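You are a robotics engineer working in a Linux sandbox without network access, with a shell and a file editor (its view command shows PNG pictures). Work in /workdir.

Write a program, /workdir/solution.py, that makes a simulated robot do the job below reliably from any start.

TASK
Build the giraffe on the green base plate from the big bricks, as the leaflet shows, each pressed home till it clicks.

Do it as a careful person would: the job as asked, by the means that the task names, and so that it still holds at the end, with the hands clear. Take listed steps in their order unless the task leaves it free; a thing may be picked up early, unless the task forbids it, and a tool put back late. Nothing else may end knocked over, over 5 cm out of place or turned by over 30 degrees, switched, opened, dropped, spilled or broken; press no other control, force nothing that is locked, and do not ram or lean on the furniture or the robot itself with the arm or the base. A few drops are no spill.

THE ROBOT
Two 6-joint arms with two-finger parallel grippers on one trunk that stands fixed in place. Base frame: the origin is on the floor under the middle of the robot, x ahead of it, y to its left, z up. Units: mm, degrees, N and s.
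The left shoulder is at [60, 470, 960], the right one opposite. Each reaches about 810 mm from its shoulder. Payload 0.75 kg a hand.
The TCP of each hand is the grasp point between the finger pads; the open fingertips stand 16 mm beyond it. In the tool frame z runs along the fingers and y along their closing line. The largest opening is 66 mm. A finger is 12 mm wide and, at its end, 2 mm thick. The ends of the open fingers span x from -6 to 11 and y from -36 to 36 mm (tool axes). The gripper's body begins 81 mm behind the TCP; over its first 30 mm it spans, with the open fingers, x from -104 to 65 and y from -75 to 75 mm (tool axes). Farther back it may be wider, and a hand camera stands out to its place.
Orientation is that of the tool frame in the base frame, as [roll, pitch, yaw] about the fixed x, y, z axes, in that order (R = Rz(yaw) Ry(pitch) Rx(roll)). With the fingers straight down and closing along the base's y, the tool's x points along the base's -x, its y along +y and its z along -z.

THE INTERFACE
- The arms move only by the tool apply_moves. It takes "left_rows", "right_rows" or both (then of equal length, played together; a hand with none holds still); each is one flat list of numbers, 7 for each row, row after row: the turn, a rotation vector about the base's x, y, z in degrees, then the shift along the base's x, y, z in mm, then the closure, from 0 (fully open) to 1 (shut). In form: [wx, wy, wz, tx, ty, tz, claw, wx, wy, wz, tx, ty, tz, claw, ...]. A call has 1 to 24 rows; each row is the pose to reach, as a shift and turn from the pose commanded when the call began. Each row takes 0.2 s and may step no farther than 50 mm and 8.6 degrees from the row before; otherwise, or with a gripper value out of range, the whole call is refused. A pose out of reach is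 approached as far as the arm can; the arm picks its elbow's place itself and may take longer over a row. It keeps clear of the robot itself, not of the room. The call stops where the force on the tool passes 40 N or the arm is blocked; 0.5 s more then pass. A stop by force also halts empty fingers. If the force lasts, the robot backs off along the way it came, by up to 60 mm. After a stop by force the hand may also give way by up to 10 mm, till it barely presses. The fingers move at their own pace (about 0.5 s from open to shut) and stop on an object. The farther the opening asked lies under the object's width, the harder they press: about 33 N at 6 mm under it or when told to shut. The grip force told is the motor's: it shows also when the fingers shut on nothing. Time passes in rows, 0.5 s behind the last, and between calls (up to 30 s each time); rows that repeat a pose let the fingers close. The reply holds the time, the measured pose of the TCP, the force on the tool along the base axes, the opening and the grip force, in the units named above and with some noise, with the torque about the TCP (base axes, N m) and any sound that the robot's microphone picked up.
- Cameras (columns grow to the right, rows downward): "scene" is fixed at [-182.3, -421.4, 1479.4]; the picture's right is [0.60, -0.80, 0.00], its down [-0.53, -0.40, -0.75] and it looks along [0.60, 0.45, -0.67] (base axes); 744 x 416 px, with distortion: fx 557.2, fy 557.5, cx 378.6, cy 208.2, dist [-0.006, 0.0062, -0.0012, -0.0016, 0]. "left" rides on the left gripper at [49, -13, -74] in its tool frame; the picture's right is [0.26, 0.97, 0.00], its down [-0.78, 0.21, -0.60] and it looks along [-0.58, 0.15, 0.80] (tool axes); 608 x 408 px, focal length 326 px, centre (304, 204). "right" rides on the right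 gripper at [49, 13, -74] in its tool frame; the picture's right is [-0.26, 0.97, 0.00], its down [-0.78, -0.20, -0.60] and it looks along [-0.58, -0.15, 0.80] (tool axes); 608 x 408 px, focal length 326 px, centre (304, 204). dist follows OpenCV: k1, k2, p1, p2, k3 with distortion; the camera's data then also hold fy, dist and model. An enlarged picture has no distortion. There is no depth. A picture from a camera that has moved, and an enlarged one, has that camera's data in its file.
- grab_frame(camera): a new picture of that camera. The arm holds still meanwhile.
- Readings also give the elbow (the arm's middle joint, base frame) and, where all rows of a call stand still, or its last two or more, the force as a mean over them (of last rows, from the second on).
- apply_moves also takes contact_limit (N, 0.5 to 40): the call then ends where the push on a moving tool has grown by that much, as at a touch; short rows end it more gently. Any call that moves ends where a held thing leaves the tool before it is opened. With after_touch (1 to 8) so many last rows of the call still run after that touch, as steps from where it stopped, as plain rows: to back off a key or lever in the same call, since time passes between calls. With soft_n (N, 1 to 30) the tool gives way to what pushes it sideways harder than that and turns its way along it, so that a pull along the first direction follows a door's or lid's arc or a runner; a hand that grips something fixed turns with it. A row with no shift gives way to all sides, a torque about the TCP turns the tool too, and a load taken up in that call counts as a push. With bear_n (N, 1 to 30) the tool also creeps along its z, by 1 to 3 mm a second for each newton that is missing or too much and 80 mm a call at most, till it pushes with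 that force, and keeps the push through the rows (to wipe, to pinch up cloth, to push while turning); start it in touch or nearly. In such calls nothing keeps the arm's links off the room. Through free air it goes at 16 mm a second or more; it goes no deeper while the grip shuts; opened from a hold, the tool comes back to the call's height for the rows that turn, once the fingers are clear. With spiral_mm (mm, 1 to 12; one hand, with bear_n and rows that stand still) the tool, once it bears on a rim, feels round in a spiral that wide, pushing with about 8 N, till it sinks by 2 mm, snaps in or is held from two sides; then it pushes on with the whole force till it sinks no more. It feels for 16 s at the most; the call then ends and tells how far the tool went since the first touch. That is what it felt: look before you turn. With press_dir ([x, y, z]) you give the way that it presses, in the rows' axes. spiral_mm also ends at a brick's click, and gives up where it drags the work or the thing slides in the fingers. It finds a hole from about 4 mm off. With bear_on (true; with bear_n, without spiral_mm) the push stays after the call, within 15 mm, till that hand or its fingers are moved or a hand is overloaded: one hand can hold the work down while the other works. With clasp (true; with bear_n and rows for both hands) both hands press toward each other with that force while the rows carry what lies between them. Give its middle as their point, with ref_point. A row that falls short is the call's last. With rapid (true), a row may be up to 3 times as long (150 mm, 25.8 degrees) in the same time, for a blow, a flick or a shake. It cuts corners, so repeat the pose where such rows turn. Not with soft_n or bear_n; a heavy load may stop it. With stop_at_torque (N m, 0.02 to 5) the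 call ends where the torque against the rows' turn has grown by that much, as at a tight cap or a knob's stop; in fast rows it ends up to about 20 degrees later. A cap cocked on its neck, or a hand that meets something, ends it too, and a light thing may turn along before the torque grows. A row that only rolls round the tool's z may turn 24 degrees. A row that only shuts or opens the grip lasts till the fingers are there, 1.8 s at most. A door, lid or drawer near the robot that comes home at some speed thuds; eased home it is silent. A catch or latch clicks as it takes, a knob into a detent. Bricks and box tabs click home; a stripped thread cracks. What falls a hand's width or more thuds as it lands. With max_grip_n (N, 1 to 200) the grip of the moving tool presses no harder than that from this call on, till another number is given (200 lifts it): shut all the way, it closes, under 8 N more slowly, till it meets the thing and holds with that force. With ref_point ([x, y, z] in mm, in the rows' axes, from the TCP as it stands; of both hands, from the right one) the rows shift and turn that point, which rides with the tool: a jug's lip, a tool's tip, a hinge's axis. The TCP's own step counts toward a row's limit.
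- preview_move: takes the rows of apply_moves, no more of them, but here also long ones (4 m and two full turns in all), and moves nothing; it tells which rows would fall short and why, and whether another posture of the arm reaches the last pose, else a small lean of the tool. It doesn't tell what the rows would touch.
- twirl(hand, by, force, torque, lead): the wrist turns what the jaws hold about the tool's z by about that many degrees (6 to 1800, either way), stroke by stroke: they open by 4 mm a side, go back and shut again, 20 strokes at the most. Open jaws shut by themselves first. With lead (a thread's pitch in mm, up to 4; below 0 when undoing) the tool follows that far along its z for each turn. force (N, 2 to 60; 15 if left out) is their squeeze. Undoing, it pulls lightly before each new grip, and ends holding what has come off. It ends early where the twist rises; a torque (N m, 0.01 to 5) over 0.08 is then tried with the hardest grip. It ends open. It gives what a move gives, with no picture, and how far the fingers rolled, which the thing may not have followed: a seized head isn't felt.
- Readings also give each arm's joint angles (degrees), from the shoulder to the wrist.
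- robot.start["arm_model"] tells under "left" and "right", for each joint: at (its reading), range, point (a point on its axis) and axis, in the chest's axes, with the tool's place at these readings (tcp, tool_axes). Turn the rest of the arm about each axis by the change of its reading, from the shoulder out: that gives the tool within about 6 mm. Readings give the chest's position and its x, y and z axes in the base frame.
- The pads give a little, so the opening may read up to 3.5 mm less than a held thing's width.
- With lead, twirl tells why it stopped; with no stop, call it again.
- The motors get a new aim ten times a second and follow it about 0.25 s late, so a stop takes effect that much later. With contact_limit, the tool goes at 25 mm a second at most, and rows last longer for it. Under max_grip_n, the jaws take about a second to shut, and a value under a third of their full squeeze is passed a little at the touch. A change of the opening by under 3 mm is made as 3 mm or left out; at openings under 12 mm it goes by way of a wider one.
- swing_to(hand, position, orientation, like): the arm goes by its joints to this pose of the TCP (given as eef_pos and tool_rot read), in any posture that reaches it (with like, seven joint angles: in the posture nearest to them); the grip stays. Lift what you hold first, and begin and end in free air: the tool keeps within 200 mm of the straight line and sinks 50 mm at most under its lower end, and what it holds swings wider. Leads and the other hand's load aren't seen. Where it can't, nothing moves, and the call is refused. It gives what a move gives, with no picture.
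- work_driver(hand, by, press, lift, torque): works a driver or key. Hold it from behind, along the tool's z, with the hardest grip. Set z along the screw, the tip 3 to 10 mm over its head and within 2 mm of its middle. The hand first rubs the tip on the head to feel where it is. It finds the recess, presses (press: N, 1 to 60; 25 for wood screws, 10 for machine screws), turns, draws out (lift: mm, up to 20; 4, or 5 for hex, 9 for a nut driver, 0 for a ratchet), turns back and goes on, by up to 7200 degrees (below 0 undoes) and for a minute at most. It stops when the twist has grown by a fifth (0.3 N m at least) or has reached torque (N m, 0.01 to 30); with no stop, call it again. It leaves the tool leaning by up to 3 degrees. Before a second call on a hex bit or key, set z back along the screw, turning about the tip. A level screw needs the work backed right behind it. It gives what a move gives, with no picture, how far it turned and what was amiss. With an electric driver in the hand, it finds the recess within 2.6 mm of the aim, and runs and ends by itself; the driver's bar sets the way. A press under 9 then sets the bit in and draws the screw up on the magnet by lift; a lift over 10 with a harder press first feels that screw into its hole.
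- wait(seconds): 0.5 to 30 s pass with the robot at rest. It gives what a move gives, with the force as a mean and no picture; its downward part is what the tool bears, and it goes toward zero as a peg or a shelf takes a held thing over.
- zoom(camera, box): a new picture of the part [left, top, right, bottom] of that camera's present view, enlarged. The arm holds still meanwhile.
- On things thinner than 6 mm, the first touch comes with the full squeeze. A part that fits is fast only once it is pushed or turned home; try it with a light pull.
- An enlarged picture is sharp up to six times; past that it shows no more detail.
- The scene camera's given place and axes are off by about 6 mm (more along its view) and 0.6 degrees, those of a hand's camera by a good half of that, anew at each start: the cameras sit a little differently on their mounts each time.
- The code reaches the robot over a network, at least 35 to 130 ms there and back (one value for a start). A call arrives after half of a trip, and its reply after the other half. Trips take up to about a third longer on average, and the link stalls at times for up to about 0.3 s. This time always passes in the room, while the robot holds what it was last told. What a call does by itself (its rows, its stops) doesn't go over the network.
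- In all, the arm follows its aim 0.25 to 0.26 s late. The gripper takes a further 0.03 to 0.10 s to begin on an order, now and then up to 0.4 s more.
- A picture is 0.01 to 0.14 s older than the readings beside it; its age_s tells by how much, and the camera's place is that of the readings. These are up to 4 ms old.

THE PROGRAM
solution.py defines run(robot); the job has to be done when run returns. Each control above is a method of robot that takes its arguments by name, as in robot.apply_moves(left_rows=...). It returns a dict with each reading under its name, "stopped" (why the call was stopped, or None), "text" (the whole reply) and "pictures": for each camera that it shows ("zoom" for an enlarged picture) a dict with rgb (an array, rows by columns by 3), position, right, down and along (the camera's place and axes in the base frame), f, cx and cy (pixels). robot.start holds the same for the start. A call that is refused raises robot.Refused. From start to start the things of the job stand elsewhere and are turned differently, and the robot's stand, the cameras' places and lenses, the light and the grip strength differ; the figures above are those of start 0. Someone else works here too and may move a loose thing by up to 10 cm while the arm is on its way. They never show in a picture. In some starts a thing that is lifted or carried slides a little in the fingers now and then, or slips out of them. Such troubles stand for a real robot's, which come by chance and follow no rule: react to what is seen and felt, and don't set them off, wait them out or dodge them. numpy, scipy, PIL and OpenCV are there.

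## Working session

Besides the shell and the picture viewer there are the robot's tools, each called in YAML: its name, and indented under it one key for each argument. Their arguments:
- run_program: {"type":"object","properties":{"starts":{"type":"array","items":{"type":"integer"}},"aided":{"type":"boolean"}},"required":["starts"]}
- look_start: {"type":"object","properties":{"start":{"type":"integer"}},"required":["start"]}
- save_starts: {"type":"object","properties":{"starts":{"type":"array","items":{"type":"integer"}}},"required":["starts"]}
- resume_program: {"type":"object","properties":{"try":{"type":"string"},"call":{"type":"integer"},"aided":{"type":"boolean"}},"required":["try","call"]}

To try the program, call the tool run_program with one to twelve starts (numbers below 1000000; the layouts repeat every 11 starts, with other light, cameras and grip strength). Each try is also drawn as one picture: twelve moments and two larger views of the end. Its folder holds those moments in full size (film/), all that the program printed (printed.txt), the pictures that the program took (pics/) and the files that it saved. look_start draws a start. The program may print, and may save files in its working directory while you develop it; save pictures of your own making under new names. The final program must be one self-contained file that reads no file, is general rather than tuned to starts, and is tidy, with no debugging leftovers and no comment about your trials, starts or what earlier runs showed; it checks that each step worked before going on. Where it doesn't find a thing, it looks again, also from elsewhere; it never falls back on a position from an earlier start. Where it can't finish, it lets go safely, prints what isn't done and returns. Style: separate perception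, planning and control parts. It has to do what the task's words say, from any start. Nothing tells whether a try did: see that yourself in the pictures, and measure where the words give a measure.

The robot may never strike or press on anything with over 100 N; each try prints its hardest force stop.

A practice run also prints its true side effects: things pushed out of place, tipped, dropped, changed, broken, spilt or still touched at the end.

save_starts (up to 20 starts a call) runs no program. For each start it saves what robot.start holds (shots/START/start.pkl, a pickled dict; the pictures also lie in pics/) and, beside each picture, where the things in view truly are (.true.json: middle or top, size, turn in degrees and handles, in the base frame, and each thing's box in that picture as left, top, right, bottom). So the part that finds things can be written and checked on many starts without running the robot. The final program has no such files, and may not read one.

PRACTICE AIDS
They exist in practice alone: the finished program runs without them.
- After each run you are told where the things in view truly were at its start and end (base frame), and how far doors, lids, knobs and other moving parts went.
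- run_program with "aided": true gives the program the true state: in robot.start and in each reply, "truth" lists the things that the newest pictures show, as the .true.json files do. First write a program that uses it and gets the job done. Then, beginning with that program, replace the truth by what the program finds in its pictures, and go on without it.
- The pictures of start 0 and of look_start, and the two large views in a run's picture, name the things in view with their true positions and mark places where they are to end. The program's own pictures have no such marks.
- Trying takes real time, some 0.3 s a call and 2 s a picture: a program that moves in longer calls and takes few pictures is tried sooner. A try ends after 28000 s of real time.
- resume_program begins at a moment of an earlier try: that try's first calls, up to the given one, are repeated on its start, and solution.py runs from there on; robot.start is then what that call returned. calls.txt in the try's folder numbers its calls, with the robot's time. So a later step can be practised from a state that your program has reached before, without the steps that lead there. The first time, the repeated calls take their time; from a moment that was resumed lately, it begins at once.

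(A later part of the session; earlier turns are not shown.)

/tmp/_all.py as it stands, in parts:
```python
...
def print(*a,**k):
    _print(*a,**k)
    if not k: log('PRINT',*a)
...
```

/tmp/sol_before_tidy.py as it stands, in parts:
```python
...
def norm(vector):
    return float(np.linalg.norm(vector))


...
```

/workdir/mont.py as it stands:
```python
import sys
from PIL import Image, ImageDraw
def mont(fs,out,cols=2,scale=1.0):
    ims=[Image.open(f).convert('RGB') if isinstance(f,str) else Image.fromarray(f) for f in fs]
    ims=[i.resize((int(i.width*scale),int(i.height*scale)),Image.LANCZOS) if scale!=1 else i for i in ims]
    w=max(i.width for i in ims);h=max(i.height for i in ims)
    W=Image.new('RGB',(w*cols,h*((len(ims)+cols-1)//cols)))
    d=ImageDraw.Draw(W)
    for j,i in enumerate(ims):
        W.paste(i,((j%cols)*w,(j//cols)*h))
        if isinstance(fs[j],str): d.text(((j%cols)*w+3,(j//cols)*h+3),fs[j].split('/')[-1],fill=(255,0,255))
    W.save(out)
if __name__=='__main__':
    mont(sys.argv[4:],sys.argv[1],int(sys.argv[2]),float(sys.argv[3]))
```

View /tmp/hidden.png

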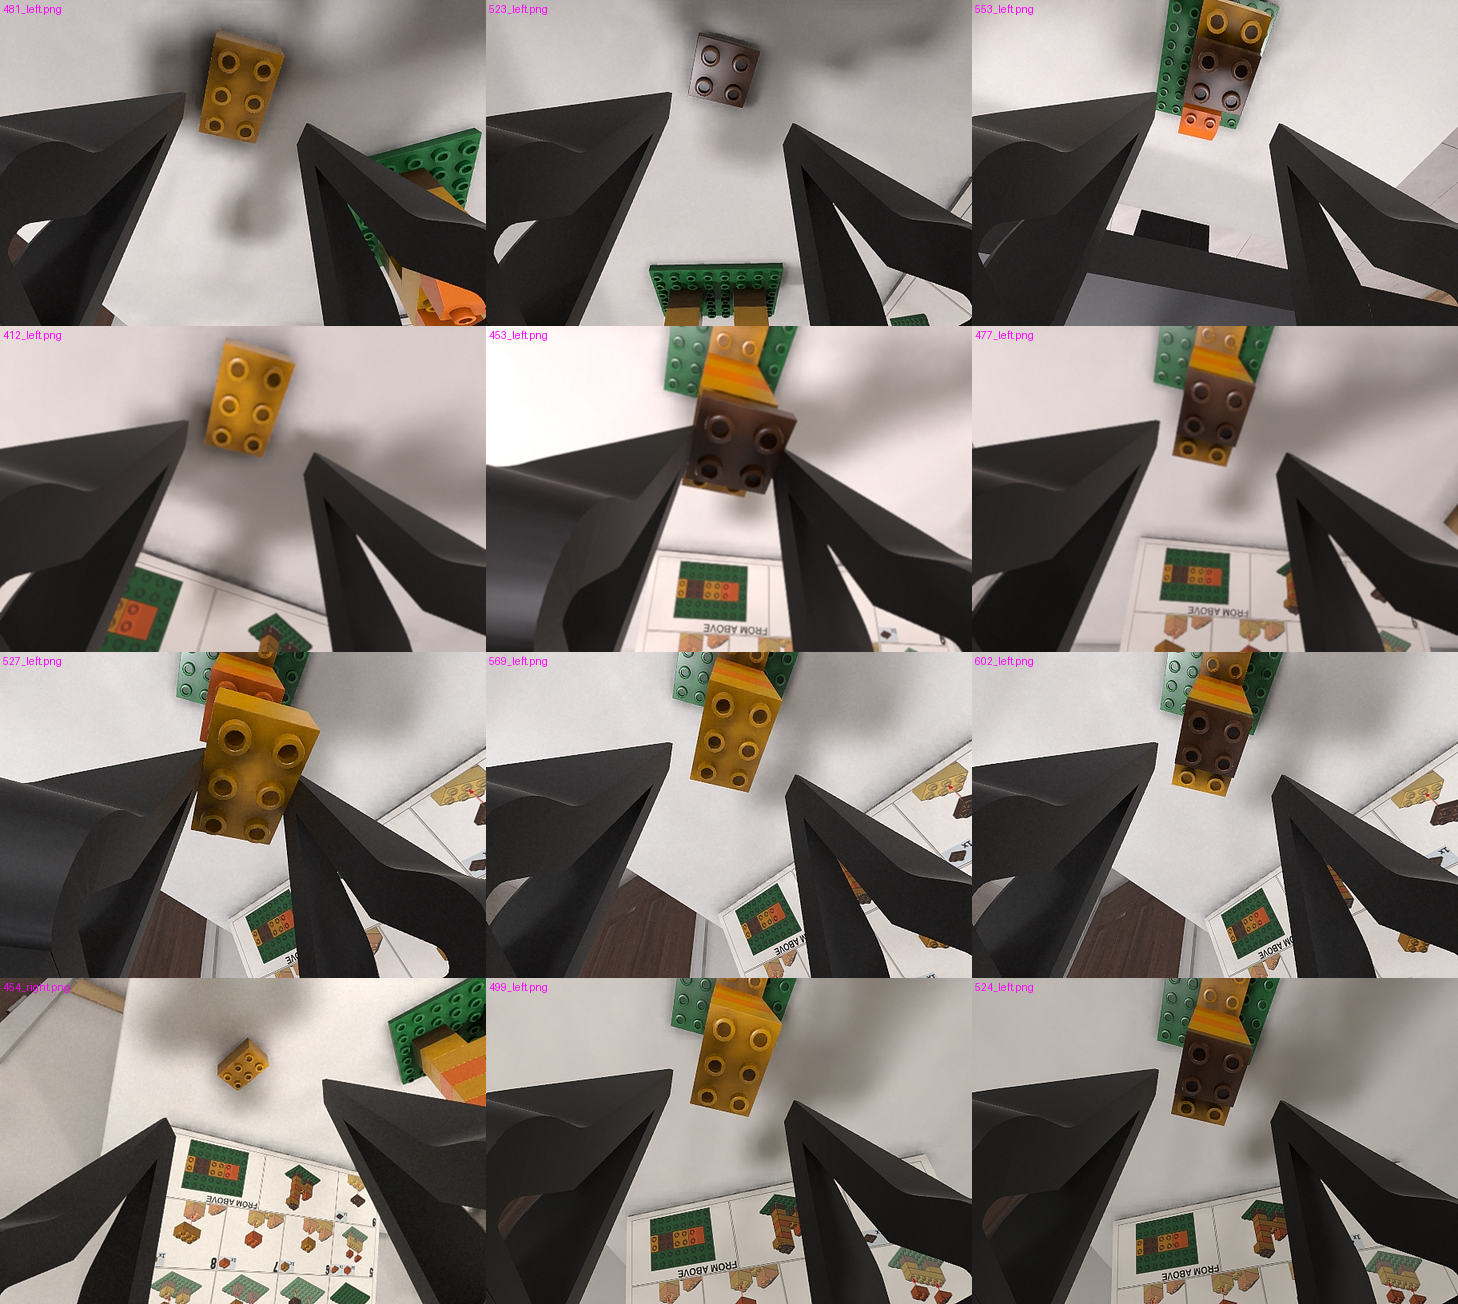

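View /workdir/runs/031_start2005/film.png

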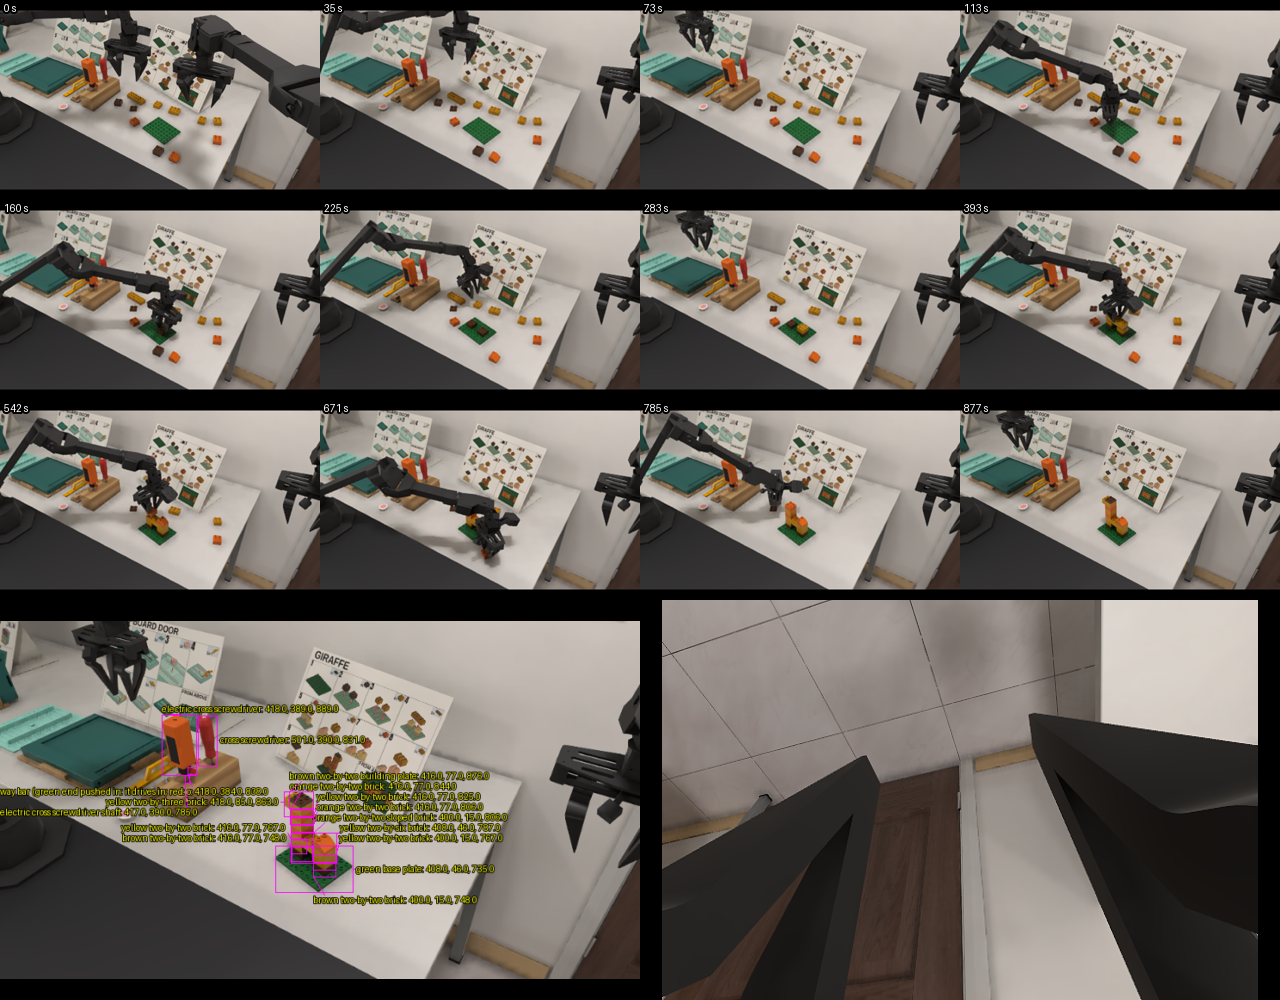

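View /workdir/runs/031_start2011/film.png

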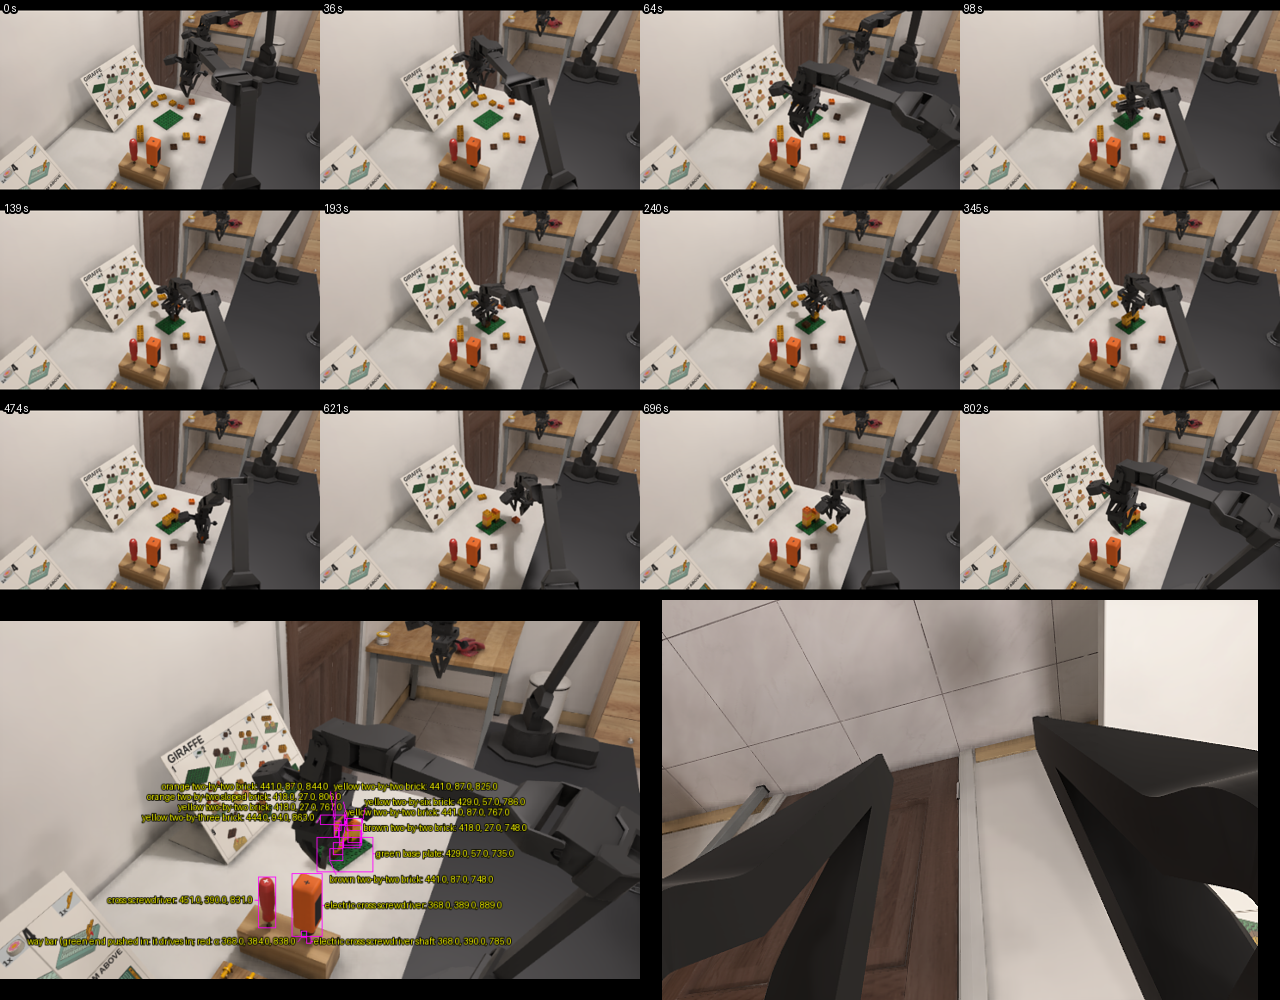

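```bash
cd /workdir && python - <<'E'
import glob, json
import numpy as np
from PIL import Image, ImageDraw
from mont import mont
want={2004:((401,105),125,[(32,806),(32,748),(-32,748)]),2010:((440,163),-29,[(-32,806),(32,748),(-32,748)]),2001:((423,50),4,[(32,806),(32,825),(32,844)]),2002:((290,9),170,[(-32,767),(-32,748),(32,806)])}
out=[]
for s,(c,a,pts) in want.items():
    u=np.array([np.cos(np.radians(a)),np.sin(np.radians(a))])
    P=np.array([[*(np.array(c)+d*u),z] for d,z in pts])
    fs=[f for f in sorted(glob.glob(f'runs/031_start{s}/pics/*.png')) if 'zoom' not in f]
    fs=fs[int(len(fs)*0.68):]
    sc=[]
    for f in fs:
        j=json.load(open(f[:-4]+'.json'))
        j=j.get('camera',j) if isinstance(j.get('camera',None),dict) else j
        try: p,r,d,al=[np.array(j[k],float) for k in('position','right','down','along')]
        except Exception as e: print(j); raise
        q=P-p; z=q@al; x=304+326*(q@r)/z; y=204+326*(q@d)/z
        if (z>0).all() and (x>20).all() and (x<590).all() and (y>5).all() and (y<400).all():
            v=q[0]/np.linalg.norm(q[0]); sc.append((np.hypot(v[0],v[1]),f))
    sc.sort(reverse=True)
    pick=[f for _,f in sc[:3]]
    print(s,len(sc),pick)
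    out+=pick+[np.zeros((408,608,3),np.uint8)]*(3-len(pick))
mont(out,'/tmp/hidden2.png',3,0.8)
E
```

```text
2004 2 ['runs/031_start2004/pics/408_left.png', 'runs/031_start2004/pics/410_left.png']
2010 3 ['runs/031_start2010/pics/475_left.png', 'runs/031_start2010/pics/380_left.png', 'runs/031_start2010/pics/477_left.png']
2001 17 ['runs/031_start2001/pics/358_left.png', 'runs/031_start2001/pics/354_left.png', 'runs/031_start2001/pics/405_left.png']
2002 7 ['runs/031_start2002/pics/369_right.png', 'runs/031_start2002/pics/360_right.png', 'runs/031_start2002/pics/397_right.png']
```

View /tmp/hidden2.png

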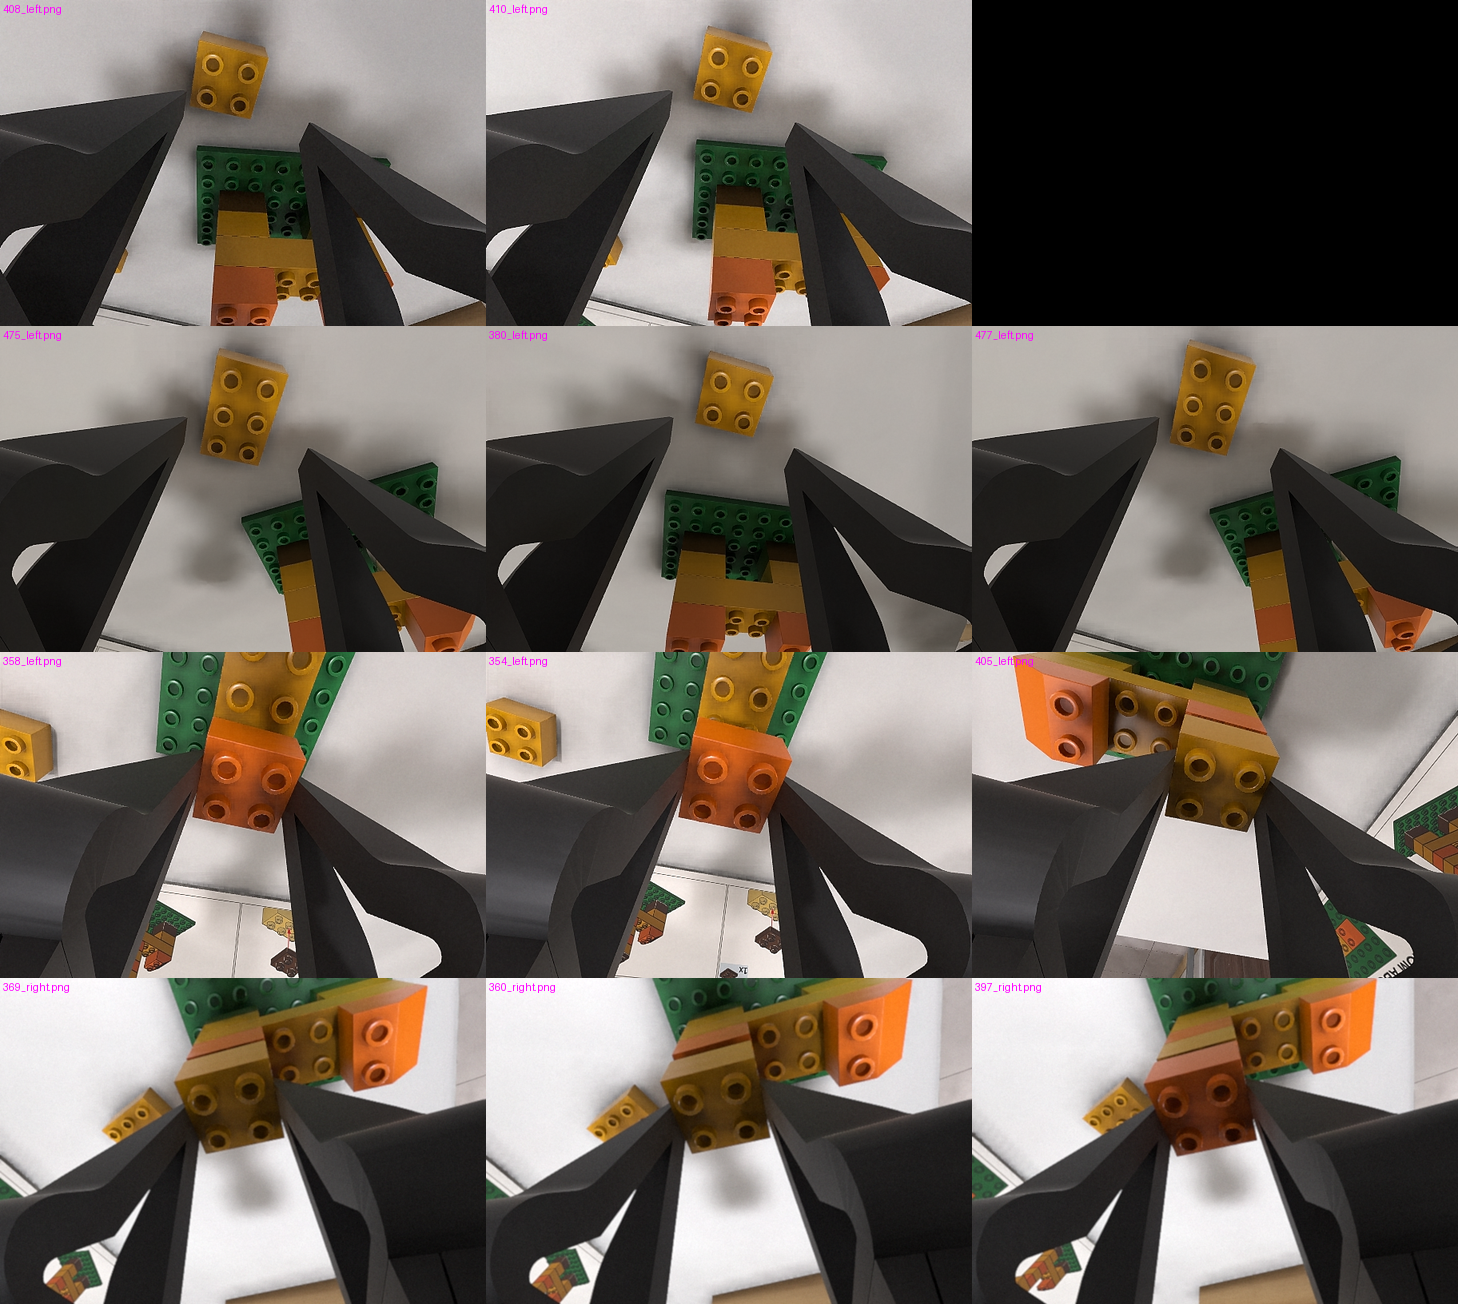

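```bash
cd /workdir && python - <<'E'
import glob
from mont import mont
fs=[f for f in sorted(glob.glob('runs/031_start2004/pics/*.png')) if 'zoom' not in f and 325<=int(f.split('/')[-1][:3])<=500]
print(len(fs))
mont(fs[::max(1,len(fs)//16)][:16],'/tmp/t2004.png',4,0.6)
E
python lint.py; md5sum solution.py; grep -n -i "truth\|open(\|pickle\|#dbg\|start [0-9]" solution.py | head
```

```text
30
lines 2242 longest 124 over 130: []
['            print(f"Step {self.done + 1}: {mishap}.")', '        print("The giraffe is built.")', '        print(f"Not finished: {reason}. Still to be put on: {left}.")']
94d4de16587b2599f5455ccb6195f4a7  solution.py
```

View /tmp/t2004.png

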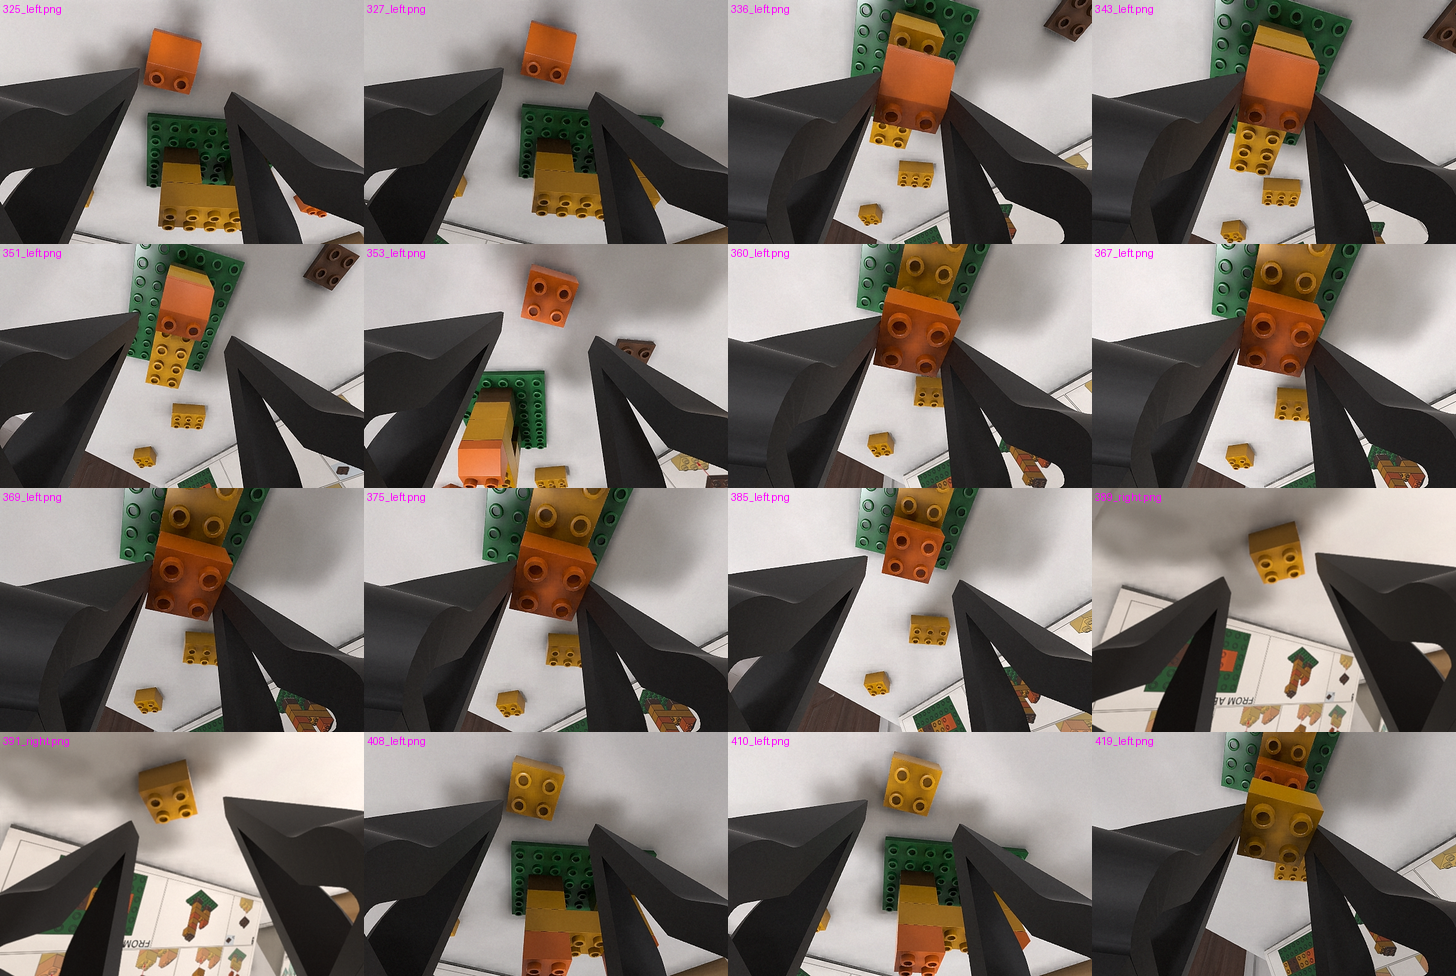

